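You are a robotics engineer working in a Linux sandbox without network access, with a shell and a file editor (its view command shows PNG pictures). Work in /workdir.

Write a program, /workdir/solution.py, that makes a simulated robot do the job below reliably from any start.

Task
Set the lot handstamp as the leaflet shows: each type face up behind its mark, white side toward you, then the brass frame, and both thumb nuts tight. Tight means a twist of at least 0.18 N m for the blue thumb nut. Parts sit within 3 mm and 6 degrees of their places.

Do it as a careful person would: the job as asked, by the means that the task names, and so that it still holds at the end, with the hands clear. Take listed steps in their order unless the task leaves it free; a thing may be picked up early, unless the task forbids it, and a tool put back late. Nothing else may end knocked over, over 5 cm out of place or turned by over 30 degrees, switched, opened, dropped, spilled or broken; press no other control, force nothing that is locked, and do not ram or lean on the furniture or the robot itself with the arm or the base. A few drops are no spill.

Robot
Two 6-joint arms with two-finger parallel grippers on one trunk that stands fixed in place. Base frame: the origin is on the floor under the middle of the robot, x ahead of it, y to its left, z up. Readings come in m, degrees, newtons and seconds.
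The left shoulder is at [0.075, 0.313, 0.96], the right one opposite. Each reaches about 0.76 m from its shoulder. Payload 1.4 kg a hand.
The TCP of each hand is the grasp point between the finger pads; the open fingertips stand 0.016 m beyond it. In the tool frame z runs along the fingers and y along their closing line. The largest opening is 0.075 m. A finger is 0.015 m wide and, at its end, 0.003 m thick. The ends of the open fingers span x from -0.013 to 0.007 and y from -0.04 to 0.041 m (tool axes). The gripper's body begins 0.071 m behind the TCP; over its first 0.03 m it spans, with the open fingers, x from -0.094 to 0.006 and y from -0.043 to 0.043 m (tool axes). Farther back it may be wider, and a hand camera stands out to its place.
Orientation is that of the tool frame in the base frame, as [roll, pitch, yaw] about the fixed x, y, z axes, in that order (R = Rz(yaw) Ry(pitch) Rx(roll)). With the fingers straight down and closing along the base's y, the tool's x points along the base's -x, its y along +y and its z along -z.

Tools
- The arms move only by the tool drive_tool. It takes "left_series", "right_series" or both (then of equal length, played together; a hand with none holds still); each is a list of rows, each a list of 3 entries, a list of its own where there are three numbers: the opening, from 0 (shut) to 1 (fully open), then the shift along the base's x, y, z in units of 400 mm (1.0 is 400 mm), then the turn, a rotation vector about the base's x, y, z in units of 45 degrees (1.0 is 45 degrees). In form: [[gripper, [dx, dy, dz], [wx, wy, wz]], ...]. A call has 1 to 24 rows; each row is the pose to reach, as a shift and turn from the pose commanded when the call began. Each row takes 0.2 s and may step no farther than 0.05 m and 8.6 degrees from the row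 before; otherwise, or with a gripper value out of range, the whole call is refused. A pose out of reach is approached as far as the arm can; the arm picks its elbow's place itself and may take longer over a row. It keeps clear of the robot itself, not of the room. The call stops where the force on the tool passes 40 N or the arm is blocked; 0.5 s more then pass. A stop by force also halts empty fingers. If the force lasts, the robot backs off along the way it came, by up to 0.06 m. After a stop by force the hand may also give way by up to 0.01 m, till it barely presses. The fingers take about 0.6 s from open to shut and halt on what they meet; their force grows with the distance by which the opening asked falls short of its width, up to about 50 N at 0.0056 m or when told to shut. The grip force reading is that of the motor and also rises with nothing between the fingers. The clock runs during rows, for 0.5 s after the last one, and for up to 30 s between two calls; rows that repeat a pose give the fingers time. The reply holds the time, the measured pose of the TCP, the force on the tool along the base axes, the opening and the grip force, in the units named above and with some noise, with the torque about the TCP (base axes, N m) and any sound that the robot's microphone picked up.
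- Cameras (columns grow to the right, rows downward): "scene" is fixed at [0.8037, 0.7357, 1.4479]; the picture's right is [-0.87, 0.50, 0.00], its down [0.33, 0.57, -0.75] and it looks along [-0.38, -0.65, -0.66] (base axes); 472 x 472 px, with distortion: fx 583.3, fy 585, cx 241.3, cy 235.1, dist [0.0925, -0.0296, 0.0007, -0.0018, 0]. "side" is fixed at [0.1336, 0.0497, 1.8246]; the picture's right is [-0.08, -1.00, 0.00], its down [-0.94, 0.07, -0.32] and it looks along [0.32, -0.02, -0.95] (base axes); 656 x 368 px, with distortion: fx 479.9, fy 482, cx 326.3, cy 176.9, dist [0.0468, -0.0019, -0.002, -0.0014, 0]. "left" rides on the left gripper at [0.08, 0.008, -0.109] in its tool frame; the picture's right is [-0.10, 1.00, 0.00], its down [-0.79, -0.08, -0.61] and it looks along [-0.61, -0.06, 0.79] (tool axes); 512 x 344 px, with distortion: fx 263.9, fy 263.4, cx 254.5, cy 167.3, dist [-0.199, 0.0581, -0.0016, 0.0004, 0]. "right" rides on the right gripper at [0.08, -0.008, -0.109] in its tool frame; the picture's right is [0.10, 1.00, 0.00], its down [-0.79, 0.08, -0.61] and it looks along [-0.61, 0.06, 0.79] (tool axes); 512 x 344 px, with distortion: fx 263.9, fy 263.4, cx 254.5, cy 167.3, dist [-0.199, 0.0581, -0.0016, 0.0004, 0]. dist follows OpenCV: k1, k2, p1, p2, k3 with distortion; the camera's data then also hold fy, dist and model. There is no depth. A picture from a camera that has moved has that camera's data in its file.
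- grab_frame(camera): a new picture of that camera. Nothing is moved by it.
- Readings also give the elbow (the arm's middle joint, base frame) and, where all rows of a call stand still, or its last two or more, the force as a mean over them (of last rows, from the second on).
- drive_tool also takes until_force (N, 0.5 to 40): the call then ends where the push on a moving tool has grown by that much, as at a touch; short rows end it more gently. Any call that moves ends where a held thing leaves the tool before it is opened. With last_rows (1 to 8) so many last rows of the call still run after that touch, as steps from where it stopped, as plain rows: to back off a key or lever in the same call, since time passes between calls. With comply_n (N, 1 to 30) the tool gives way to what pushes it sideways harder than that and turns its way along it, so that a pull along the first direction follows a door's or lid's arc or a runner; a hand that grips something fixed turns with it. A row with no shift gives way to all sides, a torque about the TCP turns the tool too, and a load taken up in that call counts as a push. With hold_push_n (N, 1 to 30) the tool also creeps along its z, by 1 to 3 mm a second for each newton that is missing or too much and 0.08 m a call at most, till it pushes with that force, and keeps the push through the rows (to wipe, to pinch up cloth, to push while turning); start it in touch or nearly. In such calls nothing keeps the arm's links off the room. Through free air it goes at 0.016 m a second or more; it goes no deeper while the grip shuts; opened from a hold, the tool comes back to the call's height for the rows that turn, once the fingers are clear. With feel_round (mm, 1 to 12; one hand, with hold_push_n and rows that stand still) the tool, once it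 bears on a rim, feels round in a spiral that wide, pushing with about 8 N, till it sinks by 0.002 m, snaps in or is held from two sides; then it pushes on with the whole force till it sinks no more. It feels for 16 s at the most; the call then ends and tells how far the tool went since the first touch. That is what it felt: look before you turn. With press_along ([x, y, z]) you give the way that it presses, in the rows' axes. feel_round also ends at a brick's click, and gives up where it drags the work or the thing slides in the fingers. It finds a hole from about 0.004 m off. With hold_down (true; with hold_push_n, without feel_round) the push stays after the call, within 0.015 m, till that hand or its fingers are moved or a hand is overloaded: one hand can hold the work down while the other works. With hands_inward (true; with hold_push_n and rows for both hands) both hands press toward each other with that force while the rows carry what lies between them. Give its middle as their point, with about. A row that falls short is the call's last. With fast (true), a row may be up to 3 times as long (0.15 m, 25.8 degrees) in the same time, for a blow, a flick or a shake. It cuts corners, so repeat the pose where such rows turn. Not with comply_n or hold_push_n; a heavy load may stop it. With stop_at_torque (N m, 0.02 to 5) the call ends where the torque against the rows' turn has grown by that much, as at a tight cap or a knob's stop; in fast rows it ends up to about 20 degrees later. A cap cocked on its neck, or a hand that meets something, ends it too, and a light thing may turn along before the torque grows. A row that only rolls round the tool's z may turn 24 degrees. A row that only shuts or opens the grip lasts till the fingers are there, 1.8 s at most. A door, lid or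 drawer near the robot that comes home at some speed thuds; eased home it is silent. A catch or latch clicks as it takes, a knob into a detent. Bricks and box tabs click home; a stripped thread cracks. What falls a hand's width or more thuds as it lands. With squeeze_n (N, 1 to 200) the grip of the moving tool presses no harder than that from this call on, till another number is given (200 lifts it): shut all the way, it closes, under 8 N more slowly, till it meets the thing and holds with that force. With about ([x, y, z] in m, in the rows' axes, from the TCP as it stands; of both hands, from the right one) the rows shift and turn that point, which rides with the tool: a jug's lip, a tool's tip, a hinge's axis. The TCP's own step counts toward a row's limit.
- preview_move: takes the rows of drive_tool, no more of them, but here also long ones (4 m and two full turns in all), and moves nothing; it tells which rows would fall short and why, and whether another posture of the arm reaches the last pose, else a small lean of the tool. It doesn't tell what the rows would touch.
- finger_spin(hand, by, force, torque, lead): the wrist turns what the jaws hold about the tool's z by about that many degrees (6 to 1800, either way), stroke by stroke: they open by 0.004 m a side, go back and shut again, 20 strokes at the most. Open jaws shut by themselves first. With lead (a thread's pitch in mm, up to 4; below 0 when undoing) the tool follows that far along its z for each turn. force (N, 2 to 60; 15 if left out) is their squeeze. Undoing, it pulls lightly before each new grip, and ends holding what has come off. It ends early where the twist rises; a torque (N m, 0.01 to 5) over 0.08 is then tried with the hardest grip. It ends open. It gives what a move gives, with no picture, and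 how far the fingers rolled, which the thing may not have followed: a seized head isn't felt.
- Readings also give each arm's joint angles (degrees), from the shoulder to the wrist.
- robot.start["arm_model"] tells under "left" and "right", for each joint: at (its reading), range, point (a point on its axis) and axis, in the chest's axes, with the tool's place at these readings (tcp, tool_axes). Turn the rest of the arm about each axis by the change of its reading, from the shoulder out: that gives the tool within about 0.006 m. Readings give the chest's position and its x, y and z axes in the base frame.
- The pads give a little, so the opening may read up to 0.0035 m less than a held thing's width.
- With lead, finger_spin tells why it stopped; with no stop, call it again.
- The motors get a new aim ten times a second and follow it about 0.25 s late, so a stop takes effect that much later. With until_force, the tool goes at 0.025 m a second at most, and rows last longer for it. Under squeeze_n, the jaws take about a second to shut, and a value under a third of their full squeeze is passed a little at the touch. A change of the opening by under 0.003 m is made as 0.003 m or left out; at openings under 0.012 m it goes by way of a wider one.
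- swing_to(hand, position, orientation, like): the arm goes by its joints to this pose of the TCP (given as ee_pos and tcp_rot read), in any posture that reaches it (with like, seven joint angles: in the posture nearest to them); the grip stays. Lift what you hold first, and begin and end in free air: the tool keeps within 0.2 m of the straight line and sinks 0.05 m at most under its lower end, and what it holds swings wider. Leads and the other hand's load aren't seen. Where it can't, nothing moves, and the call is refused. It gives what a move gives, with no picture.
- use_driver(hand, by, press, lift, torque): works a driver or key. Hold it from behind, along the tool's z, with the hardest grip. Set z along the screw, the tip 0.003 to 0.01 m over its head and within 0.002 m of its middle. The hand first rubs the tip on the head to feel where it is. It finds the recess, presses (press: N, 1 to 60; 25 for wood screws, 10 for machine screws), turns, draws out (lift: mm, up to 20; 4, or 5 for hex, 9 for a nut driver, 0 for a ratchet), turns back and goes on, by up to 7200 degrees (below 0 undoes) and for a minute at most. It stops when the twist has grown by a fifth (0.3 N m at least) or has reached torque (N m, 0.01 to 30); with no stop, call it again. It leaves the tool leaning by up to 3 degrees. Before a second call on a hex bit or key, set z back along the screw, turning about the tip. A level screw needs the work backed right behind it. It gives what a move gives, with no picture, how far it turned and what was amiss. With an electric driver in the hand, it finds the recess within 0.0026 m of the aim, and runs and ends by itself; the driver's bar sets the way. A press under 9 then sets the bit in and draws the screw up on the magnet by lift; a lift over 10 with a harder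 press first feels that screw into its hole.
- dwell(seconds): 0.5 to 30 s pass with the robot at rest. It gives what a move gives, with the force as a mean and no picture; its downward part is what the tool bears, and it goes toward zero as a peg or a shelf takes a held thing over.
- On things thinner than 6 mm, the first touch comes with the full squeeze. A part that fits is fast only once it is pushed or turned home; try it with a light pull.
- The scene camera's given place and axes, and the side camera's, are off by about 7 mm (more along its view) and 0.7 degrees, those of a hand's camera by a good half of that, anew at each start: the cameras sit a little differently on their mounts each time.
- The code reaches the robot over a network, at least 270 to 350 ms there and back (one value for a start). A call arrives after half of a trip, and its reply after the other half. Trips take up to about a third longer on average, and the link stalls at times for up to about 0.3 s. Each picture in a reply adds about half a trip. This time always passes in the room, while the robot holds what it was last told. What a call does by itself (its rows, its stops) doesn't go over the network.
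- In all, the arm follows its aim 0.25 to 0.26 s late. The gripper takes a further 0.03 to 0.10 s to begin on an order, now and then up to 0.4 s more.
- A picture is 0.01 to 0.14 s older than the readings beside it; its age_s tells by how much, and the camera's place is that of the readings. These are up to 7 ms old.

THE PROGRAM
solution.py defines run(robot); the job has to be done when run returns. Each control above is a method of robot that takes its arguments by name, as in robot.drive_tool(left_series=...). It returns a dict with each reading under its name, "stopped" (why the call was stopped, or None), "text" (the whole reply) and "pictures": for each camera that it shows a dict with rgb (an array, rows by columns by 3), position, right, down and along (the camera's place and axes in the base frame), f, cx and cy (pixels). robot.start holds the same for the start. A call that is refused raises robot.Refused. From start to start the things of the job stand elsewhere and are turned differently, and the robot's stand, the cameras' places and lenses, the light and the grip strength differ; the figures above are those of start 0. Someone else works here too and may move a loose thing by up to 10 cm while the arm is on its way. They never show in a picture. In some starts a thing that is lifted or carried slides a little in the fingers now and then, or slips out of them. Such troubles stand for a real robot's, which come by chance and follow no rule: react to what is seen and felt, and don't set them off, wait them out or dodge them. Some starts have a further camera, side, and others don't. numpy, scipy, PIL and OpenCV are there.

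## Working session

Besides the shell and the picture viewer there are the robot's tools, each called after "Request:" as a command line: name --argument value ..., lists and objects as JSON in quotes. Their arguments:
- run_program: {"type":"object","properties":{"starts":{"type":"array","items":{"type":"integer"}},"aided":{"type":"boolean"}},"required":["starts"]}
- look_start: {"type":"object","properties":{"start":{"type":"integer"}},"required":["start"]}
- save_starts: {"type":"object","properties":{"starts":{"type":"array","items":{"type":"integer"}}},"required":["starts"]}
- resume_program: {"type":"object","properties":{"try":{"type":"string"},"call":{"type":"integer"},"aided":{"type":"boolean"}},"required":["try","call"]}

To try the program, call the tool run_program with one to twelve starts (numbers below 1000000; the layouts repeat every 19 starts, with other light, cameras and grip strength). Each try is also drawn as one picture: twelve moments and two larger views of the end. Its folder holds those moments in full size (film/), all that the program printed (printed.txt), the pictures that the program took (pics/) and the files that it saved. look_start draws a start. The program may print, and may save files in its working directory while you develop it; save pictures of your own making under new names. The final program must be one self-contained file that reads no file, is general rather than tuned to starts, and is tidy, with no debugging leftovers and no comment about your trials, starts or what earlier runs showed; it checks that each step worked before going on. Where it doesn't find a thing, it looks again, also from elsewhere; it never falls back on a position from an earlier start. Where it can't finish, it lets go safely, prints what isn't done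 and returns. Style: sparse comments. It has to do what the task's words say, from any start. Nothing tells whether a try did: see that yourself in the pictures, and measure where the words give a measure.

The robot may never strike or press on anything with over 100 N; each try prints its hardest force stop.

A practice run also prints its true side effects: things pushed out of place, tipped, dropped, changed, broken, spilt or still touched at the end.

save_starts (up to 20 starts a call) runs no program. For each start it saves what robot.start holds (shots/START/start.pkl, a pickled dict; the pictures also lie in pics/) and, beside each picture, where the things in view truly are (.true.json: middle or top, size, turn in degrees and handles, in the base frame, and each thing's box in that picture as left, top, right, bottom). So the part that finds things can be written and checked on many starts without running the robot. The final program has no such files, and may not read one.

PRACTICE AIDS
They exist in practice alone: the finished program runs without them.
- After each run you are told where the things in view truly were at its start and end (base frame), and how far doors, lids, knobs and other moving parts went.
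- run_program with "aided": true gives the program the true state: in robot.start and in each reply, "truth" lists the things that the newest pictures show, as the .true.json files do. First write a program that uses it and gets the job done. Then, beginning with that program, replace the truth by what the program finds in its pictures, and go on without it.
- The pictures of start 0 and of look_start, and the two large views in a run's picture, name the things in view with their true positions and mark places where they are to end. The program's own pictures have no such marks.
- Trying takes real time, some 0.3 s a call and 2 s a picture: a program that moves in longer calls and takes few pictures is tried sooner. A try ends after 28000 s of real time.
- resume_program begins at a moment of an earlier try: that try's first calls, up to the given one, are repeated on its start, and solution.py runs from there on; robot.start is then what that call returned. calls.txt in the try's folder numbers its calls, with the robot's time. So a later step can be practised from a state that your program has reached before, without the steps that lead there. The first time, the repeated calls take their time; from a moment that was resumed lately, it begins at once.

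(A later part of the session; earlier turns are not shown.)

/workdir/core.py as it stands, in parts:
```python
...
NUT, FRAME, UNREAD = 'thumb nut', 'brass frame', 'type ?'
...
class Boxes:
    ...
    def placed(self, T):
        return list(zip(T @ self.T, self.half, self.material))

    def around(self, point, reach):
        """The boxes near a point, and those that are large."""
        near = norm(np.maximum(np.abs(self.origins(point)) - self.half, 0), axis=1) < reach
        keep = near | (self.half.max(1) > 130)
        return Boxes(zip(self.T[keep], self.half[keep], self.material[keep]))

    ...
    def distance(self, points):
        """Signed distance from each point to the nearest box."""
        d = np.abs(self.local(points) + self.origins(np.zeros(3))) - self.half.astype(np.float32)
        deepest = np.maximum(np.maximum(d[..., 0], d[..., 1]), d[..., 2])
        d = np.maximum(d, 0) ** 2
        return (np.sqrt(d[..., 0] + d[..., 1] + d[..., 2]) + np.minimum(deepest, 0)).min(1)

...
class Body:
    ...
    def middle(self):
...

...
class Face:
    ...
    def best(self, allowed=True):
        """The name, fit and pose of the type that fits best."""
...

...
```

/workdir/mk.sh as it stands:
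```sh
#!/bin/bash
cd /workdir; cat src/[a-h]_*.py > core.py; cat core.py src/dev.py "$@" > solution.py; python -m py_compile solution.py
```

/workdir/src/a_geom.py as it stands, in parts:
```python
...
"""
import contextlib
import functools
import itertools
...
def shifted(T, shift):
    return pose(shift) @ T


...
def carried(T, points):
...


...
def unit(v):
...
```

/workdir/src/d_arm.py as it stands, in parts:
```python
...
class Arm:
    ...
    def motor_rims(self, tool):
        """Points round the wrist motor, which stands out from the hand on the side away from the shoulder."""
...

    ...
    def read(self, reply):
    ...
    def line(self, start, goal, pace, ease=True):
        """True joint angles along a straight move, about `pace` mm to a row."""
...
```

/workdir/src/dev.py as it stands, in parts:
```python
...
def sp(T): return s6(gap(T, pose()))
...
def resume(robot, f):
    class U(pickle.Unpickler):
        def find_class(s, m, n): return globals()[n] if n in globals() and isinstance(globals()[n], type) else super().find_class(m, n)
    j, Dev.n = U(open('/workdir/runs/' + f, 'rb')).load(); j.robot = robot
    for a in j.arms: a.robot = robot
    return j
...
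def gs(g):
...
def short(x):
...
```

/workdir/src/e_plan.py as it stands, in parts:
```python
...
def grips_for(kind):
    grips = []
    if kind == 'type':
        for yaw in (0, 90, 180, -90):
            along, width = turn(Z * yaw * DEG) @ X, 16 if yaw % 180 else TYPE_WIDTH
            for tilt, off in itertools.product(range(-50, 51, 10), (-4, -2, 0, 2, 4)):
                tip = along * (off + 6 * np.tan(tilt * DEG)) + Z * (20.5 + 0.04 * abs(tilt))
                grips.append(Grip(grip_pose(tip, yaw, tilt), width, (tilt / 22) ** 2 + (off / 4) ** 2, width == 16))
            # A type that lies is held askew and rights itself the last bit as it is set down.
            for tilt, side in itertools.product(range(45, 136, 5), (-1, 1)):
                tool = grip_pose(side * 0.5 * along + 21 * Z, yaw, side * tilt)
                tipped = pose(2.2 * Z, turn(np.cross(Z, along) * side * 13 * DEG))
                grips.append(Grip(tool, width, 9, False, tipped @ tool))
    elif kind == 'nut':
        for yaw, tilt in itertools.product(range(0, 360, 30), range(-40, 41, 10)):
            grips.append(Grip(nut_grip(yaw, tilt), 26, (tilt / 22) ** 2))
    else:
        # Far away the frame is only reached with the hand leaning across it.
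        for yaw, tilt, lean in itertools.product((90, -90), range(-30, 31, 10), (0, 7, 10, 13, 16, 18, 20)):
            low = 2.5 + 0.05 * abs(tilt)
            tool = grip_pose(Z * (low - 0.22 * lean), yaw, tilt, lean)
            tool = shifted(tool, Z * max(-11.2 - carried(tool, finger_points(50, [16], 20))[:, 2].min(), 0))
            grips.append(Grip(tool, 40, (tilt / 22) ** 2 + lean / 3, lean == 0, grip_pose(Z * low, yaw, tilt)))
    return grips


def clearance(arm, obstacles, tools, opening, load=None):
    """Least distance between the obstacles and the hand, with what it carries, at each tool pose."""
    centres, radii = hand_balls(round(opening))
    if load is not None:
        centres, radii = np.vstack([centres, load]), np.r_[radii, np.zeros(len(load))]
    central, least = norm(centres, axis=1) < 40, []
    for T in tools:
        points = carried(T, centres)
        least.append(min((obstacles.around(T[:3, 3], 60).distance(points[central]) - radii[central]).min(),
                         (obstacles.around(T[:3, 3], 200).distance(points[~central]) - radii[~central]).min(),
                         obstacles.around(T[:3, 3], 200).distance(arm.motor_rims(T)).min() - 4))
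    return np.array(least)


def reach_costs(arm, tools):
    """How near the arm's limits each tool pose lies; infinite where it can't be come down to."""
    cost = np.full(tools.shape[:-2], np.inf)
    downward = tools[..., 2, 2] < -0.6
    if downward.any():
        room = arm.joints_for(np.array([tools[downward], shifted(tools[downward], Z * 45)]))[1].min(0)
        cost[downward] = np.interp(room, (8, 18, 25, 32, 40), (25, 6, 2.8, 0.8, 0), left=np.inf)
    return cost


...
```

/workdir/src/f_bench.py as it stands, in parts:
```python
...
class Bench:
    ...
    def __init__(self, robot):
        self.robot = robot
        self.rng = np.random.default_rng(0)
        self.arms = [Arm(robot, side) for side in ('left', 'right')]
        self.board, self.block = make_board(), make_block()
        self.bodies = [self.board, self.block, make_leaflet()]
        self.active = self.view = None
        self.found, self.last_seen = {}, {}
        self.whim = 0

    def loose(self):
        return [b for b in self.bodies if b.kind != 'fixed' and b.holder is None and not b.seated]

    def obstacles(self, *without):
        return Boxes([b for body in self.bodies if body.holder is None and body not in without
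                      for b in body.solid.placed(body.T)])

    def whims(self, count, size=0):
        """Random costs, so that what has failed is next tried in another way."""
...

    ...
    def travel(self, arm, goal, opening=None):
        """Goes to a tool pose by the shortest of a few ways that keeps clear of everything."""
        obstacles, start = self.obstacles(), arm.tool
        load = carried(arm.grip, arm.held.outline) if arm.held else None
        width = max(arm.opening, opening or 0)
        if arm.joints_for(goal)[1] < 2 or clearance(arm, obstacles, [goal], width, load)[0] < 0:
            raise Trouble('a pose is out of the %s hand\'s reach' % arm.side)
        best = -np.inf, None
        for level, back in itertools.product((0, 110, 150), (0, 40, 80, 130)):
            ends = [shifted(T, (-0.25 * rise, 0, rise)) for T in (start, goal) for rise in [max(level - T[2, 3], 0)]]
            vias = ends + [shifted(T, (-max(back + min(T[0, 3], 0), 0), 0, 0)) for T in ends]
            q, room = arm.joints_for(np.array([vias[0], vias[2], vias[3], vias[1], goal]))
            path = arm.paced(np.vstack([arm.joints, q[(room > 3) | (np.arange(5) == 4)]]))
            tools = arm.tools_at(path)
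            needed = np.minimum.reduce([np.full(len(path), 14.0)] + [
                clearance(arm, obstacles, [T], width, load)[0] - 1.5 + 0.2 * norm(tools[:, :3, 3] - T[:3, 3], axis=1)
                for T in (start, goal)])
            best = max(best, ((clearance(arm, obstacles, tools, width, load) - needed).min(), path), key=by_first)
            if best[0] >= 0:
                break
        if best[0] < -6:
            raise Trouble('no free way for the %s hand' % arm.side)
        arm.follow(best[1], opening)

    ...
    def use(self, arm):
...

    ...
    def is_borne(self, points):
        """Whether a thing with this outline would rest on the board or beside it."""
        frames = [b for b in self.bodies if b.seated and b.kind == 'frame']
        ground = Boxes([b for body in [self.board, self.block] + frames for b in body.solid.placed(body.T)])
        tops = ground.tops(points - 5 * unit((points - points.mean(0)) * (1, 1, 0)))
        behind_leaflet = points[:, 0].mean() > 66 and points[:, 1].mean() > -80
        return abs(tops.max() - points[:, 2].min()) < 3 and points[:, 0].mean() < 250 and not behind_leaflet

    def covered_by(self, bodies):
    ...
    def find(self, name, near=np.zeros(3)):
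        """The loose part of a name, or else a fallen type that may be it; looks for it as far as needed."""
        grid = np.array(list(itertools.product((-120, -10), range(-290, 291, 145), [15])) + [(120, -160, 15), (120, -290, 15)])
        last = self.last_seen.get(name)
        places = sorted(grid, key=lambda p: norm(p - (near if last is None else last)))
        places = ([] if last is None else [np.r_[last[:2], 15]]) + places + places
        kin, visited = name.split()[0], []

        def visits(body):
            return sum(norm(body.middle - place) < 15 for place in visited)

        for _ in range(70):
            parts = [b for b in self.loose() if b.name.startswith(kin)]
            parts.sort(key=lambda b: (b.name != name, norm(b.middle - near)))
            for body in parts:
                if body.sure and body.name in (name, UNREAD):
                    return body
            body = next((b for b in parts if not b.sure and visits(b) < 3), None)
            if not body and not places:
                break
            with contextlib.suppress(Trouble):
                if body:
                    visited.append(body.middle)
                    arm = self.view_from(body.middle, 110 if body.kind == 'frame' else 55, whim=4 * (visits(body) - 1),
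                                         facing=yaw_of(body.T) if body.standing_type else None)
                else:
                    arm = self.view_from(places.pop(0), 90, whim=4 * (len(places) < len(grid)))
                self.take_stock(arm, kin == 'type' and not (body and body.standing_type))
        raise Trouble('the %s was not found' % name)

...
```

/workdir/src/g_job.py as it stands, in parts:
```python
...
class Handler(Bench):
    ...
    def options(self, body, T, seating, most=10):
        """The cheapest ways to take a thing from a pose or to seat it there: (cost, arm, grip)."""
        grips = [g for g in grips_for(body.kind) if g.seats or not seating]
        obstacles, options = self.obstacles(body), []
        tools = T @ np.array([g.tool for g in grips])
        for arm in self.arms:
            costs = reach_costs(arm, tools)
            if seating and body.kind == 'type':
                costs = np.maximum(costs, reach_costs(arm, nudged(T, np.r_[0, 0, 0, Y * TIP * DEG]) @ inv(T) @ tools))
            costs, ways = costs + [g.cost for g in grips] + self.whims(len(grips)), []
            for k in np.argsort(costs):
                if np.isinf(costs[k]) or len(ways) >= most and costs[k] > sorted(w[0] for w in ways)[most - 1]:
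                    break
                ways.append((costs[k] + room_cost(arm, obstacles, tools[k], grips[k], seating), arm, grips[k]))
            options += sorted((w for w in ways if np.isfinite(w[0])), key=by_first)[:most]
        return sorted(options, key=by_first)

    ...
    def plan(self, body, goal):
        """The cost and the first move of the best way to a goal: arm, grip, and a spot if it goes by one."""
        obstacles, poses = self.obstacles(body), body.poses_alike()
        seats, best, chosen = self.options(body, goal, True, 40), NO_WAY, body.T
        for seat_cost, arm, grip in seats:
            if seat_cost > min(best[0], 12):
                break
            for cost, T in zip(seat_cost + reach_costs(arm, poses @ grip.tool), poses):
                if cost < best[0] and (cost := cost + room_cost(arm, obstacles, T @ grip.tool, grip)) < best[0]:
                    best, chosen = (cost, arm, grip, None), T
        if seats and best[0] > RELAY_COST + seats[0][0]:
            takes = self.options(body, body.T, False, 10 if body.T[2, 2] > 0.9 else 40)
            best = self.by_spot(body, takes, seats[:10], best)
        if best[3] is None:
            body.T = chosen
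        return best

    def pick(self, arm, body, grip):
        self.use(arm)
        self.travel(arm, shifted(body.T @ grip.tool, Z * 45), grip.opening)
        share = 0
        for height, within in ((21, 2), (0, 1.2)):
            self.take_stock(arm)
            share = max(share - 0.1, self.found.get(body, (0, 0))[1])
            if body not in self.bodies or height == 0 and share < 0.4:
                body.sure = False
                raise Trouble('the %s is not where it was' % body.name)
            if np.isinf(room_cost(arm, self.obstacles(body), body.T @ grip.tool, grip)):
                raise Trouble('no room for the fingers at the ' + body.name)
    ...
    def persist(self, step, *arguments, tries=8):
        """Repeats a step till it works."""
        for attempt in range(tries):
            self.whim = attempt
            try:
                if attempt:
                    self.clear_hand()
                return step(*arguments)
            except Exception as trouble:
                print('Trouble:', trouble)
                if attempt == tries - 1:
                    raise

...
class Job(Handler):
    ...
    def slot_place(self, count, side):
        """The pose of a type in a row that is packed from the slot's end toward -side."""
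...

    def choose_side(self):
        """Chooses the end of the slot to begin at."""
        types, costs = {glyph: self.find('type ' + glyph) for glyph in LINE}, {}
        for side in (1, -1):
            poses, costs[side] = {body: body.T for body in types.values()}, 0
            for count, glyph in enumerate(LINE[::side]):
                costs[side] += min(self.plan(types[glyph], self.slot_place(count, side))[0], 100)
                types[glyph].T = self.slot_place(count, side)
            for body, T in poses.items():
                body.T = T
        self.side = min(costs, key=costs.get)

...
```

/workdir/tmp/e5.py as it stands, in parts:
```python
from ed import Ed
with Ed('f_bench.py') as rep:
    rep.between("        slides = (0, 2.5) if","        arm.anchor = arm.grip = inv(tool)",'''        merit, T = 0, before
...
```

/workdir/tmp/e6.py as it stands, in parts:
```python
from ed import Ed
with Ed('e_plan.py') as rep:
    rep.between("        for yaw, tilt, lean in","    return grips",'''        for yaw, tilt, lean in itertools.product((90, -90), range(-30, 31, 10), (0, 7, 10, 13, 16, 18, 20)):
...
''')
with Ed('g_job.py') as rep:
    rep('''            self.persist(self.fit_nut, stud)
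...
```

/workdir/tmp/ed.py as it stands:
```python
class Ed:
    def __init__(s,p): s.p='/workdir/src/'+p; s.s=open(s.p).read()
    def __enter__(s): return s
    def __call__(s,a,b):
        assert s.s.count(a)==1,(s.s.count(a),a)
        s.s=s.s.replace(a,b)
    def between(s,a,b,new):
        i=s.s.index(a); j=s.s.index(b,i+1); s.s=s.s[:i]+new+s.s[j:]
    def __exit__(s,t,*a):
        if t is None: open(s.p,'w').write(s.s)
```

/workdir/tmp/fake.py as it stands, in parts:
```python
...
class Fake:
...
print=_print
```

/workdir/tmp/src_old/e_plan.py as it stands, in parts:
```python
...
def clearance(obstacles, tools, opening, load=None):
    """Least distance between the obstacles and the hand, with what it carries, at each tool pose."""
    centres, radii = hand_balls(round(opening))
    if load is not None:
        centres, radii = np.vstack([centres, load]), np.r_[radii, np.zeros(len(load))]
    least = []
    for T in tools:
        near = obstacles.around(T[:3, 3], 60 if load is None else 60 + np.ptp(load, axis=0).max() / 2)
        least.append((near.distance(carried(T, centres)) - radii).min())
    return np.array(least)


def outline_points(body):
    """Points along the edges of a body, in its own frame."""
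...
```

```bash
cd /workdir && PYTHONPATH=tmp python - <<'E'
from ed import Ed
with Ed('e_plan.py') as rep:
    rep.between("    central, least = norm","def reach_costs",'''    least = []
    for T in tools:
        near = obstacles.around(T[:3, 3] - 30 * T[:3, 2], 140)
        least.append(min((near.distance(carried(T, centres)) - radii).min(), near.distance(arm.motor_rims(T)).min() - 4))
    return np.array(least)


''')
with Ed('f_bench.py') as rep:
    rep("""        return abs(tops.max() - points[:, 2].min()) < 3 and points[:, 0].mean() < 250 and not behind_leaflet
""","""        if abs(tops.max() - points[:, 2].min()) > 3 or middle[0] > 250 or middle[0] > 66 and middle[1] > -80:
            return False
        borne = points[tops > tops.max() - 1, :2] - middle[:2]
        return borne.min(0).max() < 3 and borne.max(0).min() > -3
""")
    rep("""        tops = ground.tops(points - 5 * unit((points - points.mean(0)) * (1, 1, 0)))
        behind_leaflet = points[:, 0].mean() > 66 and points[:, 1].mean() > -80
""","""        middle = points.mean(0)
        tops = ground.tops(points - 5 * unit((points - middle) * (1, 1, 0)))
""")
    rep("would rest on the board or beside it.","would rest on the board or beside it, and not behind the leaflet.")
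    rep("""                if body.sure and body.name in (name, UNREAD):
""","""                body.sure |= body.standing_type and body.name != UNREAD and visits(body) > 1
                if body.sure and body.name in (name, UNREAD):
""")
    rep("""        for level, back in itertools.product((0, 110, 150), (0, 40, 80, 130)):
            ends = [shifted(T, (-0.25 * rise, 0, rise))""","""        for slant, level, back in itertools.product((0.25, 0.7), (0, 110, 150), (0, 40, 80, 130)):
            ends = [shifted(T, (-slant * rise, 0, rise))""")
    rep("""        self.whim = 0

""","""        self.whim, self.grudges = 0, collections.Counter()

""")
with Ed('a_geom.py') as rep:
    rep("import contextlib\n","import collections\nimport contextlib\n")
with Ed('g_job.py') as rep:
    rep("costs + [g.cost for g in grips] + self.whims(len(grips)), []","costs + [g.cost + self.grudges[arm, g] for g in grips] + self.whims(len(grips)), []")
    rep("if seat_cost > min(best[0], 12):","if seat_cost > min(best[0], seats[0][0] + 10):")
    rep("""        self.use(arm)
        self.travel(arm, shifted(body.T @ grip.tool, Z * 45), grip.opening)
""","""        self.grudges[arm, grip] += 3
        self.use(arm)
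        self.travel(arm, shifted(body.T @ grip.tool, Z * 45), grip.opening)
""")
    rep("""        for attempt in range(tries):
            self.whim = attempt
""","""        self.grudges.clear()
        for attempt in range(tries):
            self.whim = attempt
""")
with Ed('dev.py') as rep:
    rep("j.robot = robot\n","j.robot = robot; j.grudges = collections.Counter()\n")
E
./mk.sh; cat > tmp/q1.py <<'E'
exec(open('/workdir/tmp/fake.py').read())
j=resume(Fake(14),'048_start128/c48.ck'); j.whim=0
b=[b for b in j.bodies if b.name=='type O'][0]; print(j.side,short(b))
g=j.slot_place(1,j.side); t=time.time()
for o in j.options(b,g,True,40)[:6]: print(short(o))
print(short(j.plan(b,g)),time.time()-t)
for o in j.options(b,b.T,False,10)[:4]: print(short(o))
E
python tmp/q1.py; grep -n "checkpoint\|Trouble" runs/048_start144/trace.txt runs/048_start136/trace.txt | cut -c1-150
```

```text
1 type O[-44.8 -305.5 -0.0 | 0.0 -0.0 -1.0]
(inf None None None) 0.3874504566192627
(0.0 right y-90 t0 c0.0)
(0.0 right y90 t0 c0.0)
(0.0 right y0 t0 c0.0)
(0.2 right y-90 t10 c0.2)
runs/048_start144/trace.txt:1:checkpoint c0 call 0
runs/048_start144/trace.txt:26:checkpoint c27 call 27
runs/048_start144/trace.txt:52:checkpoint c52 call 52
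runs/048_start144/trace.txt:76:checkpoint c90 call 90
runs/048_start144/trace.txt:77:>> Trouble: no way to take the type 9
runs/048_start144/trace.txt:87:>> Trouble: a pose is out of the left hand's reach
runs/048_start144/trace.txt:95:>> Trouble: a pose is out of the left hand's reach
runs/048_start144/trace.txt:124:checkpoint c150 call 150
runs/048_start144/trace.txt:148:checkpoint c191 call 191
runs/048_start144/trace.txt:172:checkpoint c231 call 231
runs/048_start144/trace.txt:196:checkpoint c271 call 271
runs/048_start144/trace.txt:213:checkpoint c296 call 296
runs/048_start144/trace.txt:228:checkpoint c317 call 317
runs/048_start144/trace.txt:253:checkpoint c359 call 359
runs/048_start144/trace.txt:266:checkpoint c361 call 361
runs/048_start144/trace.txt:274:>> Trouble: no free way for the right hand
runs/048_start144/trace.txt:280:>> Trouble: no free way for the right hand
runs/048_start144/trace.txt:285:>> Trouble: no free way for the right hand
runs/048_start144/trace.txt:290:>> Trouble: no free way for the right hand
runs/048_start144/trace.txt:295:>> Trouble: no free way for the right hand
runs/048_start144/trace.txt:300:>> Trouble: no free way for the right hand
runs/048_start144/trace.txt:305:>> Trouble: no free way for the right hand
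runs/048_start144/trace.txt:310:>> Trouble: no free way for the right hand
runs/048_start144/trace.txt:313:checkpoint c394 call 394
runs/048_start144/trace.txt:318:>> Trouble: no free way for the right hand
runs/048_start144/trace.txt:323:>> Trouble: no free way for the right hand
runs/048_start144/trace.txt:328:>> Trouble: no free way for the right hand
runs/048_start144/trace.txt:333:>> Trouble: no free way for the right hand
runs/048_start144/trace.txt:338:>> Trouble: no free way for the right hand
runs/048_start144/trace.txt:343:>> Trouble: no free way for the right hand
runs/048_start144/trace.txt:348:>> Trouble: no free way for the right hand
runs/048_start144/trace.txt:353:>> Trouble: no free way for the right hand
runs/048_start144/trace.txt:357:checkpoint c422 call 422
runs/048_start136/trace.txt:1:checkpoint c0 call 0
runs/048_start136/trace.txt:22:checkpoint c25 call 25
runs/048_start136/trace.txt:46:checkpoint c47 call 47
runs/048_start136/trace.txt:61:checkpoint c67 call 67
runs/048_start136/trace.txt:62:>> Trouble: no way to take the type O
runs/048_start136/trace.txt:94:checkpoint c121 call 121
runs/048_start136/trace.txt:118:checkpoint c159 call 159
runs/048_start136/trace.txt:142:checkpoint c198 call 198
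runs/048_start136/trace.txt:157:checkpoint c219 call 219
runs/048_start136/trace.txt:172:checkpoint c244 call 244
runs/048_start136/trace.txt:196:checkpoint c288 call 288
runs/048_start136/trace.txt:221:checkpoint c333 call 333
runs/048_start136/trace.txt:234:checkpoint c335 call 335
runs/048_start136/trace.txt:235:>> Trouble: no way to take the brass frame
runs/048_start136/trace.txt:237:>> Trouble: no way to take the brass frame
runs/048_start136/trace.txt:241:>> Trouble: no way to take the brass frame
runs/048_start136/trace.txt:243:>> Trouble: no way to take the brass frame
runs/048_start136/trace.txt:247:>> Trouble: no way to take the brass frame
runs/048_start136/trace.txt:249:>> Trouble: no way to take the brass frame
runs/048_start136/trace.txt:253:>> Trouble: no way to take the brass frame
runs/048_start136/trace.txt:255:>> Trouble: no way to take the brass frame
runs/048_start136/trace.txt:258:checkpoint c349 call 349
runs/048_start136/trace.txt:261:checkpoint c350 call 350
```

```bash
cd /workdir && sed -n 24,50p runs/048_start128/trace.txt | cut -c1-220; cat >> tmp/q1.py <<'E'
print([short(b) for b in j.line], sp(j.block.T))
grips=[x for x in grips_for('type') if x.seats]; ob=j.obstacles(b)
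for arm in j.arms:
    tools=g@np.array([x.tool for x in grips]); rc=reach_costs(arm,tools)
    for x,c,T in zip(grips,rc,tools):
        if np.isfinite(c): print(arm.side,gs(x),'%.1f'%c,'%.1f'%clearance(arm,ob,[T],15)[0],'%.1f'%clearance(arm,j.obstacles(b,*j.line),[T],15)[0], T[:3,3]-g[:3,3], T[:3,2])
E
python tmp/q1.py | tail -50
```

```text
checkpoint c26 call 26
  pick left type L[-45.0 173.1 -0.0 | 0.2 -0.1 0.3] y-90 t50 c5.2
    k011 l t64 0.66 [1.6 0.9 -0.4 | -0.3 -0.1 0.1] block:48/312 2:84/108 L:93/77  
    k012 l t67 0.81 [0.4 2.2 0.2 | -0.1 0.1 0.3] block:80/161 2:94/105 L:86/63 4:95/63  
     send 2 [-44.0 177.3 34.7 | -38.8 -39.0 -83.9] F[-0.6, -0.8, -0.7] M[-0.02, 0.03, 0.06] o15.5 f16
    k013 l t74 0.79 [-0.1 1.0 -0.9 | -0.1 0.1 0.1] block:92/126 E:88/163 2:95/31 L:66/27 7:88/102 4:77/70  
    k014 l t76 0.60 [0.9 -0.1 -0.4 | 0.1 -0.1 -0.0] block:50/303 2:90/99 L:44/45 held [-43.4 172.7 43.8 | 0.3 -0.3 0.0]  TRUE[-0.5  0.4  0.5] y-0 t0/0
    k015 l t81 0.86 [1.2 -1.2 -1.0 | -0.1 -0.2 0.1] block:92/371 L:100/20 held [-3.5 -46.1 57.7 | 0.2 4.3 0.1]  TRUE[0.2 2.2 1.6] y-0 t4/4
    k016 l t83 0.85 [0.1 -0.4 -0.1 | -0.1 0.2 0.2] block:78/555 L:94/42 held [-2.9 -45.6 32.3 | -1.2 4.2 0.5]  TRUE[-0.4  2.2  1. ] y-0 t4/4
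     work [-2.1 -46.9 15.6 | 0.3 5.6 0.3] F[0.0, 1.6, 3.2] M[0.03, 0.03, 0.01] o15.5 f16
     work [-1.1 -53.9 14.6 | -0.3 0.4 -0.0] F[-1.8, 2.1, 1.5] M[0.02, 0.01, -0.02] o15.5 f16
    k017 l t96 0.72 [1.5 4.3 1.1 | 0.3 -0.0 0.4] block:76/572 L:45/30 held [0.2 -48.9 16.3 | 2.2 0.8 0.1]  TRUE[ 0.6  0.6 -0. ] y-0 t1/2
    k018 l t100 0.87 [-0.5 -0.3 -0.7 | -0.0 0.1 -0.1] block:81/263 L:97/89  
  offset type L[-0.1 -46.5 16.0 | -0.0 0.0 -0.0] -> 3.1
done add_type clock 100 cpu 3
checkpoint c48 call 48
>> Trouble: no way to take the type O
  clear_hand
     send 4 [0.9 -45.2 125.7 | -38.4 -38.2 -83.9] F[-1.3, -0.1, 0.3] M[0.0, 0.01, 0.02] o24.5 f0
  check_line
  view_from [ -0.1 -46.5  46.7] 50
    k019 l t107 0.87 [-0.8 1.0 -0.0 | 0.4 -0.2 -0.3] block:93/410  
  offset type L[-0.1 -48.8 16.0 | -0.0 0.0 -0.0] -> 0.7
  view_from [ -45.  -304.8   18.7] 55
    k020 r t117 0.80 [-0.2 0.2 0.3 | 0.3 0.0 -0.2] block:72/100 O:70/114  
>> Trouble: no way to take the type O
  clear_hand
1 type O[-44.8 -305.5 -0.0 | 0.0 -0.0 -1.0]
(inf None None None) 0.30781054496765137
(0.0 right y-90 t0 c0.0)
(0.0 right y90 t0 c0.0)
(0.0 right y0 t0 c0.0)
(0.2 right y-90 t10 c0.2)
['type L[-0.1 -46.5 16.0 | -0.0 0.0 -0.0]'] [-0.1 0.1 -0.0 | -0.0 0.0 -0.0]
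left y90 t40 c4.3 24.2 -0.5 7.3 [ 0.   1.3 34.4] [-0.  -0.6 -0.8]
left y90 t40 c3.6 22.1 -0.5 6.3 [ 0.   3.3 34.4] [-0.  -0.6 -0.8]
left y90 t40 c3.3 20.0 -0.5 5.5 [ 0.   5.3 34.4] [-0.  -0.6 -0.8]
left y90 t40 c3.6 17.8 -0.5 4.8 [ 0.   7.3 34.4] [-0.  -0.6 -0.8]
left y90 t40 c4.3 15.7 -0.5 4.4 [ 0.   9.3 34.4] [-0.  -0.6 -0.8]
left y90 t30 c2.9 24.8 -0.5 9.9 [ 0.   0.6 35.6] [-0.  -0.5 -0.9]
left y90 t30 c2.1 22.9 -0.5 9.9 [ 0.   2.6 35.6] [-0.  -0.5 -0.9]
left y90 t30 c1.9 21.0 -0.5 9.9 [ 0.   4.6 35.6] [-0.  -0.5 -0.9]
left y90 t30 c2.1 19.2 -0.5 9.9 [ 0.   6.6 35.6] [-0.  -0.5 -0.9]
left y90 t30 c2.9 17.3 -0.5 9.9 [ 0.   8.6 35.6] [-0.  -0.5 -0.9]
left y-90 t30 c2.9 7.4 -0.5 10.1 [ 0.   8.6 35.6] [-0.  -0.5 -0.9]
left y-90 t30 c2.1 8.9 -0.5 10.1 [ 0.   6.6 35.6] [-0.  -0.5 -0.9]
left y-90 t30 c1.9 10.3 -0.5 10.1 [ 0.   4.6 35.6] [-0.  -0.5 -0.9]
left y-90 t30 c2.1 11.8 -0.5 10.1 [ 0.   2.6 35.6] [-0.  -0.5 -0.9]
left y-90 t30 c2.9 13.3 -0.5 10.1 [ 0.   0.6 35.6] [-0.  -0.5 -0.9]
left y-90 t40 c4.3 0.3 -0.5 9.7 [ 0.   9.3 34.4] [-0.  -0.6 -0.8]
left y-90 t40 c3.6 0.4 -0.5 9.7 [ 0.   7.3 34.4] [-0.  -0.6 -0.8]
left y-90 t40 c3.3 0.4 -0.5 9.7 [ 0.   5.3 34.4] [-0.  -0.6 -0.8]
left y-90 t40 c3.6 0.5 -0.5 9.7 [ 0.   3.3 34.4] [-0.  -0.6 -0.8]
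left y-90 t40 c4.3 0.6 -0.5 9.7 [ 0.   1.3 34.4] [-0.  -0.6 -0.8]
left y-90 t50 c6.2 0.0 -2.6 -2.6 [ 0.   9.1 32.8] [-0.  -0.8 -0.6]
left y-90 t50 c5.4 0.0 -3.8 -3.8 [ 0.   7.1 32.8] [-0.  -0.8 -0.6]
left y-90 t50 c5.2 0.0 -4.9 -4.9 [ 0.   5.1 32.8] [-0.  -0.8 -0.6]
left y-90 t50 c5.4 0.0 -5.8 -5.8 [ 0.   3.1 32.8] [-0.  -0.8 -0.6]
left y-90 t50 c6.2 0.0 -6.6 -6.6 [ 0.   1.1 32.8] [-0.  -0.8 -0.6]
right y90 t30 c2.9 21.2 -0.5 10.1 [ 0.  -8.5 35.6] [ 0.   0.5 -0.9]
right y90 t30 c2.1 22.8 -0.5 10.1 [ 0.  -6.5 35.6] [ 0.   0.5 -0.9]
right y90 t30 c1.9 24.5 -0.5 10.1 [ 0.  -4.5 35.6] [ 0.   0.5 -0.9]
right y90 t40 c4.3 0.9 -0.5 9.7 [-0.  -9.2 34.4] [ 0.   0.6 -0.8]
right y90 t40 c3.6 1.1 -0.5 9.7 [ 0.  -7.2 34.4] [ 0.   0.6 -0.8]
right y90 t40 c3.3 1.3 -0.5 9.7 [ 0.  -5.2 34.4] [ 0.   0.6 -0.8]
right y90 t40 c3.6 1.5 -0.5 9.7 [ 0.  -3.2 34.4] [ 0.   0.6 -0.8]
right y90 t40 c4.3 1.7 -0.5 9.7 [ 0.  -1.2 34.4] [ 0.   0.6 -0.8]
right y90 t50 c6.2 0.0 -0.5 9.4 [-0.  -9.1 32.8] [ 0.   0.8 -0.6]
right y90 t50 c5.4 0.0 -0.5 9.4 [ 0.  -7.1 32.8] [ 0.   0.8 -0.6]
right y90 t50 c5.2 0.0 -0.5 9.4 [ 0.  -5.1 32.8] [ 0.   0.8 -0.6]
right y90 t50 c5.4 0.0 -0.5 9.4 [ 0.  -3.1 32.8] [ 0.   0.8 -0.6]
right y90 t50 c6.2 0.0 -0.5 9.4 [ 0.  -1.1 32.8] [ 0.   0.8 -0.6]
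```

```bash
cd /workdir && PYTHONPATH=tmp python - <<'E'
from ed import Ed
with Ed('f_bench.py') as rep:
    rep("""    def obstacles(self, *without):
        return Boxes([b for body in self.bodies if body.holder is None and body not in without
                      for b in body.solid.placed(body.T)])
""","""    def place_of(self, body):
        return body.T

    def obstacles(self, *without):
        return Boxes([b for body in self.bodies if body.holder is None and body not in without
                      for b in body.solid.placed(self.place_of(body))])
""")
with Ed('g_job.py') as rep:
    rep("""    def choose_side(self):
""","""    def place_of(self, body):
        \"\"\"For planning the line counts as packed, since each new type pushes it together.\"\"\"
        return self.slot_place(self.line.index(body), self.side) if body in self.line else body.T

    def choose_side(self):
""")
E
./mk.sh; sed -n 76,112p runs/048_start144/trace.txt | cut -c1-220;  sed -n 266,282p runs/048_start144/trace.txt | cut -c1-220; python tmp/q1.py | head -12
```

```text
checkpoint c90 call 90
>> Trouble: no way to take the type 9
  clear_hand
     send 4 [0.3 44.9 124.8 | 30.3 -30.3 85.4] F[-0.7, -0.3, -0.9] M[0.03, -0.03, -0.02] o24.5 f0
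  check_line
  view_from [-0.  47.1 46.7] 50
    k039 r t180 0.85 [-0.8 0.4 0.8 | -0.1 -0.5 -0.2] block:94/390  
  offset type 3[-0.0 47.6 16.0 | -0.0 0.0 -0.1] -> -1.8
  view_from [-44.8 305.7  18.4] 55
    k040 l t190 0.78 [-0.7 -0.2 0.9 | -0.1 -0.0 -0.0] block:79/89  
  pick left type 9[-44.9 305.6 -0.2 | -0.1 -0.1 0.1] y0 t0 c0.0
>> Trouble: a pose is out of the left hand's reach
  clear_hand
     send 4 [-60.1 306.4 127.6 | -0.1 -9.3 -0.1] F[-0.9, 0.2, -0.3] M[-0.01, -0.01, 0.02] o75.0 f0
  check_line
  view_from [ 0.1 47.8 46.7] 50
    k041 r t203 0.83 [0.3 0.5 1.7 | 0.1 -0.2 -0.0] block:93/393  
  offset type 3[-0.0 47.6 16.0 | -0.0 0.0 -0.1] -> -1.9
  pick left type 9[-44.9 305.6 -0.2 | -0.1 -0.1 0.1] y0 t0 c0.0
>> Trouble: a pose is out of the left hand's reach
  clear_hand
  check_line
  view_from [-0.  47.6 46.7] 50
    k042 r t216 0.86 [-0.0 -0.2 0.1 | 0.0 -0.1 -0.0] block:91/397  
  offset type 3[-0.0 47.6 16.0 | -0.0 0.0 -0.1] -> -1.9
  pick left type 9[-44.9 305.6 -0.2 | -0.1 -0.1 0.1] y0 t0 c0.2
    k043 l t227 0.78 [0.7 -0.5 0.6 | -0.0 -0.2 0.1] block:82/88 9:65/110  
    k044 l t230 0.80 [-0.3 0.5 -0.0 | -0.1 0.1 0.0] block:83/44 E:77/100 9:72/122 5:71/109  
     send 2 [-51.6 306.0 34.7 | 0.3 0.9 0.0] F[-0.3, 0.0, -0.7] M[-0.04, -0.02, 0.02] o13.4 f15
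    k045 l t238 0.81 [0.5 1.9 -1.1 | 0.0 0.0 0.1] block:100/37 E:75/114 9:88/54 5:63/57  
    k046 l t240 0.78 [-0.1 -1.5 -0.8 | 0.0 0.0 -0.1] block:79/74 9:91/41 held [-44.5 307.9 44.1 | 0.2 1.0 0.2]  TRUE[-0.8 -0.9  0.2] y-0 t0/1
  put left [-112.0 80.0 -12.0 | -0.0 -0.0 -120.0]
    k047 l t248 0.85 [0.3 -0.7 -0.5 | 0.1 -0.4 -0.1] block:85/553 9:72/49 held [-113.2 80.3 21.8 | -0.0 -0.0 -120.2]  TRUE[1.2 0.7 1.4] y0 t1/0
    k048 l t254 0.83 [0.1 -0.2 -1.0 | -0.0 0.0 -0.1] block:87/526 9:58/112  
  pick right type 9[-109.7 79.2 -12.1 | -0.1 -0.2 -120.2] y-90 t10 c1.2
    k049 r t266 0.79 [1.3 -1.0 1.2 | -0.0 0.3 -0.1] block:80/20 9:64/67  
    k050 r t270 0.77 [0.2 -0.2 -0.5 | -0.2 0.1 0.0] block:74/17 9:84/80  
checkpoint c361 call 361
  pick right brass frame[115.4 -213.2 11.1 | 0.3 0.0 0.6] y90 t16 c5.3
    k131 r t721 0.69 [-1.5 2.9 -0.1 | 0.2 0.2 0.2] frame:68/158  
    k132 r t723 0.73 [-0.6 0.4 0.2 | 0.0 0.1 0.1] frame:68/182  
     send 2 [111.8 -212.9 26.0 | -13.0 -13.0 89.5] F[-1.8, -0.6, -1.1] M[-0.07, -0.1, 0.04] o40.2 f51
    k133 r t729 0.56 [0.3 -1.0 -0.8 | 0.0 0.0 -0.1] frame:67/168  
    k134 r t732 0.78 [-1.1 -0.1 -3.3 | 0.0 0.3 -0.1] block:59/5 frame:35/155 held [118.4 -211.4 52.5 | 0.9 -0.7 0.4]  TRUE[-2.3 -0.5  0.5] y-0 t0/1
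  put right [-125.0 0.0 -12.0 | 0.0 0.0 10.0]
>> Trouble: no free way for the right hand
  clear_hand
     send 3 [114.7 -213.3 66.2 | -13.2 -13.5 89.4] F[0.1, -0.5, -4.7] M[-0.03, 0.01, 0.01] o40.2 f51
     send 4 [116.6 -213.1 104.2 | -13.6 -14.0 89.4] F[0.4, 0.5, -5.3] M[0.0, -0.06, 0.05] o40.2 f51
    k135 r t736 0.81 [-0.8 0.5 -2.0 | 0.0 0.2 0.1] block:76/28 frame:29/134 held [120.3 -210.9 88.8 | 0.9 -1.4 0.5]  TRUE[-2.2 -1.   0.2] y-0 t1/2
  put right [-110.0 0.0 -12.0 | 0.0 0.0 0.0]
>> Trouble: no free way for the right hand
  clear_hand
     send 3 [117.3 -212.6 100.3 | -13.6 -14.2 89.4] F[-0.2, 0.7, -4.4] M[0.02, -0.02, -0.02] o40.2 f50
1 type O[-44.8 -305.5 -0.0 | 0.0 -0.0 -1.0]
(20.8 left y90 t30 c2.9)
(27.5 right y0 t0 c0.0 [-112.0 0.0 -12.0 | 0.0 0.0 150.0]) 1.0264272689819336
(0.0 right y-90 t0 c0.0)
(0.0 right y90 t0 c0.0)
(0.0 right y0 t0 c0.0)
(0.2 right y-90 t10 c0.2)
['type L[-0.1 -46.5 16.0 | -0.0 0.0 -0.0]'] [-0.1 0.1 -0.0 | -0.0 0.0 -0.0]
left y90 t40 c4.3 24.2 -0.5 7.3 [ 0.   1.3 34.4] [-0.  -0.6 -0.8]
left y90 t40 c3.6 22.1 -0.5 6.3 [ 0.   3.3 34.4] [-0.  -0.6 -0.8]
left y90 t40 c3.3 20.0 -0.5 5.5 [ 0.   5.3 34.4] [-0.  -0.6 -0.8]
left y90 t40 c3.6 17.8 -0.5 4.8 [ 0.   7.3 34.4] [-0.  -0.6 -0.8]
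```

```bash
cd /workdir && PYTHONPATH=tmp python - <<'E'
from ed import Ed
with Ed('e_plan.py') as rep:
    rep("(-4, -2, 0, 2, 4))","(-5.5, -4, -2, 0, 2, 4, 5.5))")
E
./mk.sh; python tmp/q1.py | awk 'NR<14 || $6>0'
```

```text
1 type O[-44.8 -305.5 -0.0 | 0.0 -0.0 -1.0]
(10.5 left y-90 t40 c5.2)
(19.6 left y90 t40 c5.2)
(19.6 left y90 t30 c3.8)
(20.8 left y90 t30 c2.9)
(17.0 right y90 t10 c0.2 [-56.0 -40.0 0.0 | 0.0 0.0 60.0]) 1.3367829322814941
(0.0 right y0 t0 c0.0)
(0.0 right y-90 t0 c0.0)
(0.0 right y90 t0 c0.0)
(0.2 right y-90 t10 c0.2)
['type L[-0.1 -46.5 16.0 | -0.0 0.0 -0.0]'] [-0.1 0.1 -0.0 | -0.0 0.0 -0.0]
left y90 t50 c7.1 23.4 -4.3 -4.3 [ 0.  10.6 32.8] [-0.  -0.8 -0.6]
left y90 t40 c4.3 24.2 -0.5 7.3 [ 0.   1.3 34.4] [-0.  -0.6 -0.8]
left y90 t40 c4.3 15.7 1.3 4.4 [ 0.   9.3 34.4] [-0.  -0.6 -0.8]
left y90 t40 c5.2 14.1 2.8 4.1 [ 0.  10.8 34.4] [-0.  -0.6 -0.8]
left y90 t30 c2.1 19.2 0.2 9.9 [ 0.   6.6 35.6] [-0.  -0.5 -0.9]
left y90 t30 c2.9 17.3 2.2 9.9 [ 0.   8.6 35.6] [-0.  -0.5 -0.9]
left y90 t30 c3.8 15.9 3.7 9.9 [ 0.  10.1 35.6] [-0.  -0.5 -0.9]
left y-90 t30 c3.8 6.3 2.3 10.1 [ 0.  10.1 35.6] [-0.  -0.5 -0.9]
left y-90 t30 c2.9 7.4 0.9 10.1 [ 0.   8.6 35.6] [-0.  -0.5 -0.9]
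left y-90 t40 c5.2 0.3 2.4 9.7 [ 0.  10.8 34.4] [-0.  -0.6 -0.8]
left y-90 t40 c4.3 0.3 0.9 9.7 [ 0.   9.3 34.4] [-0.  -0.6 -0.8]
right y90 t40 c4.3 1.7 0.5 9.7 [ 0.  -1.2 34.4] [ 0.   0.6 -0.8]
right y90 t40 c5.2 1.9 0.8 9.7 [ 0.   0.3 34.4] [ 0.   0.6 -0.8]
```

```bash
cd /workdir && PYTHONPATH=tmp python - <<'E'
from ed import Ed
with Ed('e_plan.py') as rep:
    rep("itertools.product(range(-50, 51, 10), (-5.5","itertools.product((0, *range(-50, -19, 5), -10, 10, *range(20, 51, 5)), (-5.5")
with Ed('f_bench.py') as rep:
    rep("width = max(arm.opening, opening or 0)","width = opening or arm.opening")
E
./mk.sh; ls runs/*/c2[0-9].ck | tr '\n' ' '; cat shots/3/pics/*scene*.true.json | head -c 1500; ls shots/3/pics; grep -n "truly\|moved\|someone" runs/048_start133/printed.txt | head
```

```text
runs/033_start100/c21.ck runs/033_start111/c22.ck runs/035_start100/c26.ck runs/035_start111/c27.ck runs/036_start111/c27.ck runs/036_start112/c28.ck runs/037_start103/c21.ck runs/037_start103/c25.ck runs/037_start106/c21.ck runs/037_start108/c21.ck runs/037_start111/c22.ck runs/039_start120/c21.ck runs/039_start120/c29.ck runs/039_start121/c21.ck runs/039_start122/c21.ck runs/039_start122/c24.ck runs/039_start123/c26.ck runs/039_start124/c21.ck runs/039_start124/c24.ck runs/039_start125/c25.ck runs/048_start126/c23.ck runs/048_start127/c22.ck runs/048_start128/c22.ck runs/048_start128/c26.ck runs/048_start130/c22.ck runs/048_start133/c22.ck runs/048_start133/c25.ck runs/048_start134/c26.ck runs/048_start136/c25.ck runs/048_start144/c27.ck {"time_s": 0.0, "things": [{"name": "figure nine type", "centre": [0.483, 0.405, 0.74], "size": [0.014, 0.024, 0.036], "yaw": -90.0, "tilt": 0, "foot_top_z": [0.722, 0.758], "box": [164, 216, 173, 229]}, {"name": "figure two type", "centre":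 [0.483, 0.317, 0.74], "size": [0.014, 0.024, 0.036], "yaw": -90.0, "tilt": 0, "foot_top_z": [0.722, 0.758], "box": [184, 228, 194, 242]}, {"name": "letter l type", "centre": [0.483, 0.273, 0.74], "size": [0.014, 0.024, 0.036], "yaw": -90.0, "tilt": 0, "foot_top_z": [0.722, 0.757], "box": [194, 233, 203, 248]}, {"name": "figure three type", "centre": [0.545, 0.361, 0.74], "size": [0.014, 0.024, 0.036], "yaw": -90.0, "tilt": 0, "foot_top_z": [0.722, 0.758], "box": [190, 214, 200, 228]}, {"name": "figure seven type", "centre": [0.545, 0.317, 0.74], "size": [0.014, 0.024, 0.036], "yaw": -90.0, "tilt": 0, "foot_top_z": [0.722, 0.757], "box": [200, 220, 210, 233]}, {"name": "figure four type", "centre": [0.545, 0.273, 0.74], "size": [0.014, 0.024, 0.036], "yaw": -90.0, "tilt": 0, "foot_top_z": [0.722, 0.757], "box": [211, 225, 220, 240]}, {"name": "letter t type", "centre": [0.483, -0.161, 0.74], "size": [0.014, 0.024, 0.036], "yaw": -90.0, "tilt": 0, "foot_top_z": [0.722, 0.757], "box": [315, 308, 326, 325]}, {"name": "letter o type", "centre": [0.484, -0.216, 0.74], "size": [0.014, 0.024, 0.036], "yaw": -27.0, "tilt": 0, "foot_top_z": [0.722, 0.758], "box": [335, 320, 346, 338]}, {"name": "brass clamp frame", "centre": [0.643, -0.113, 0.738],000_left.json
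000_left.png
000_left.true.json
000_right.json
000_right.png
000_right.true.json
000_scene.json
000_scene.png
000_scene.true.json
000_side.json
000_side.png
000_side.true.json
```

```bash
cd /workdir && grep -n -B8 -A14 "Trouble" runs/048_start127/trace.txt | cut -c1-200 | sed -n '30,120p'
```

```text
260-  pick left brass frame[-124.3 -79.7 -12.1 | 0.1 0.1 10.1] y-90 t30 c1.9
261-    k136 l t798 0.54 [2.5 -0.1 0.3 | -0.2 -0.2 0.3] block:85/155 frame:1/225  
262-   stock -brass frame[-124.3 -79.7 -12.1 | 0.1 0.1 10.1]
263:>> Trouble: the brass frame is not where it was
264-  clear_hand
265-     send 4 [-119.9 -69.9 87.0 | -20.7 -25.2 -77.2] F[-0.5, -0.2, -1.8] M[0.0, -0.02, 0.01] o49.8 f0
266-  view_from [-124.3  -79.7   15. ] 90
267-    k137 l t807 0.66 [-0.7 0.7 2.4 | 0.2 0.1 -0.4] block:63/191  
268-    k138 l t807 0.70 [-0.0 -0.0 0.2 | -0.0 0.0 -0.0] block:63/191  
269-   stock +brass frame[-172.6 -11.9 -12.3 | 0.1 0.0 10.8]!
270-  pick left brass frame[-172.6 -11.9 -12.3 | -0.0 0.1 -169.2] y90 t10 c0.2
271-    k139 l t812 0.72 [-0.2 -1.2 -2.0 | -0.3 0.1 -0.2] block:83/157 frame:53/130  
272-    k140 l t815 0.61 [-0.3 -0.8 -0.4 | -0.1 0.1 -0.2] block:86/106 frame:61/141  
273-     send 2 [-170.6 -15.0 5.0 | 7.0 8.4 -79.5] F[0.9, -3.0, 1.5] M[-0.01, 0.09, 0.02] o39.5 f53
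274-    k141 l t818 0.71 [-0.5 0.1 -0.2 | 0.0 0.2 -0.1] block:97/49 frame:28/105  
275-    k142 l t820 0.79 [-0.5 -0.1 -1.4 | 0.0 0.0 -0.0] block:85/158 frame:53/167 held [-172.3 -11.5 29.8 | -0.2 -0.6 -169.6]  TRUE[-0.7 -1.5  2.2] y1 t0/0
276-    k143 l t829 0.63 [-1.9 -0.4 -1.1 | 0.1 0.4 -0.1] block:73/14 9:64/19 2:73/15 7:100/13 O:84/22 T:100/10 4:60/15 frame:58/159 held [1.6 1.3 75.1 | 0.4 -0.7 -0.2]  TRUE[ 0.4 -2.3  1.9] y0 t1/1
277-    k144 l t836 0.71 [0.1 0.6 -0.3 | 0.3 0.1 0.3] block:100/3 9:100/27 2:100/23 3:95/32 L:66/64 7:100/15 O:88/33 T:69/16 4:87/23 frame:49/130 held [-0.9 2.2 55.1 | 0.4 0.8 0.4]  TRUE[ 0.8 -2.2  1.
--
543-  offset type 9[-0.1 35.0 15.9 | -0.0 0.1 0.0] -> -0.2
544-  offset type 3[-0.1 48.9 15.8 | -0.0 0.1 0.0] -> -0.5
545-  view_from [  0.1 -35.7  46.7] 50
546-    k193 l t1749 0.72 [1.6 1.5 0.3 | -0.1 -0.2 0.1] block:27/118 frame:58/125  
547-  offset type O[0.0 -35.8 16.0 | -0.1 0.2 0.3] -> None
548-  view_from [  0.1 -35.7  46.7] 50
549-    k194 l t1752 0.72 [-0.2 0.7 -1.0 | 0.1 0.1 0.0] block:31/105  
550-  offset type O[0.0 -35.8 16.0 | -0.1 0.2 0.3] -> None
551:>> Trouble: the line does not read right
552-  clear_hand
553-  view_from [-0.1 -0.3 46.6] 50
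554-    k195 l t1756 0.77 [-1.3 -2.7 0.0 | -0.1 0.1 -0.3] block:45/151 frame:61/143  
555-  offset type L[-0.1 -49.3 15.9 | -0.0 0.1 0.0] -> 0.7
556-  offset type O[0.0 -35.7 16.0 | -0.0 0.2 0.2] -> None
557-  offset type T[-0.1 -21.5 15.9 | -0.0 0.1 0.0] -> 0.0
558-  offset type 4[-0.1 -7.5 15.9 | -0.0 0.1 0.0] -> -0.2
559-  offset type 7[-0.1 7.3 15.8 | -0.0 0.1 0.0] -> 0.5
560-  offset type 2[-0.1 21.1 15.8 | -0.0 0.1 0.0] -> 0.1
561-  offset type 9[-0.1 34.6 15.8 | -0.0 0.1 0.0] -> -0.7
562-  offset type 3[-0.1 48.4 15.8 | -0.0 0.1 0.0] -> -1.0
563-  view_from [  0.1 -35.7  46.7] 50
564-    k196 l t1760 0.74 [0.9 0.8 -0.1 | -0.0 -0.0 0.1] block:42/153  
565-  offset type O[-0.1 -35.7 15.9 | -0.0 0.1 0.0] -> 0.1
```

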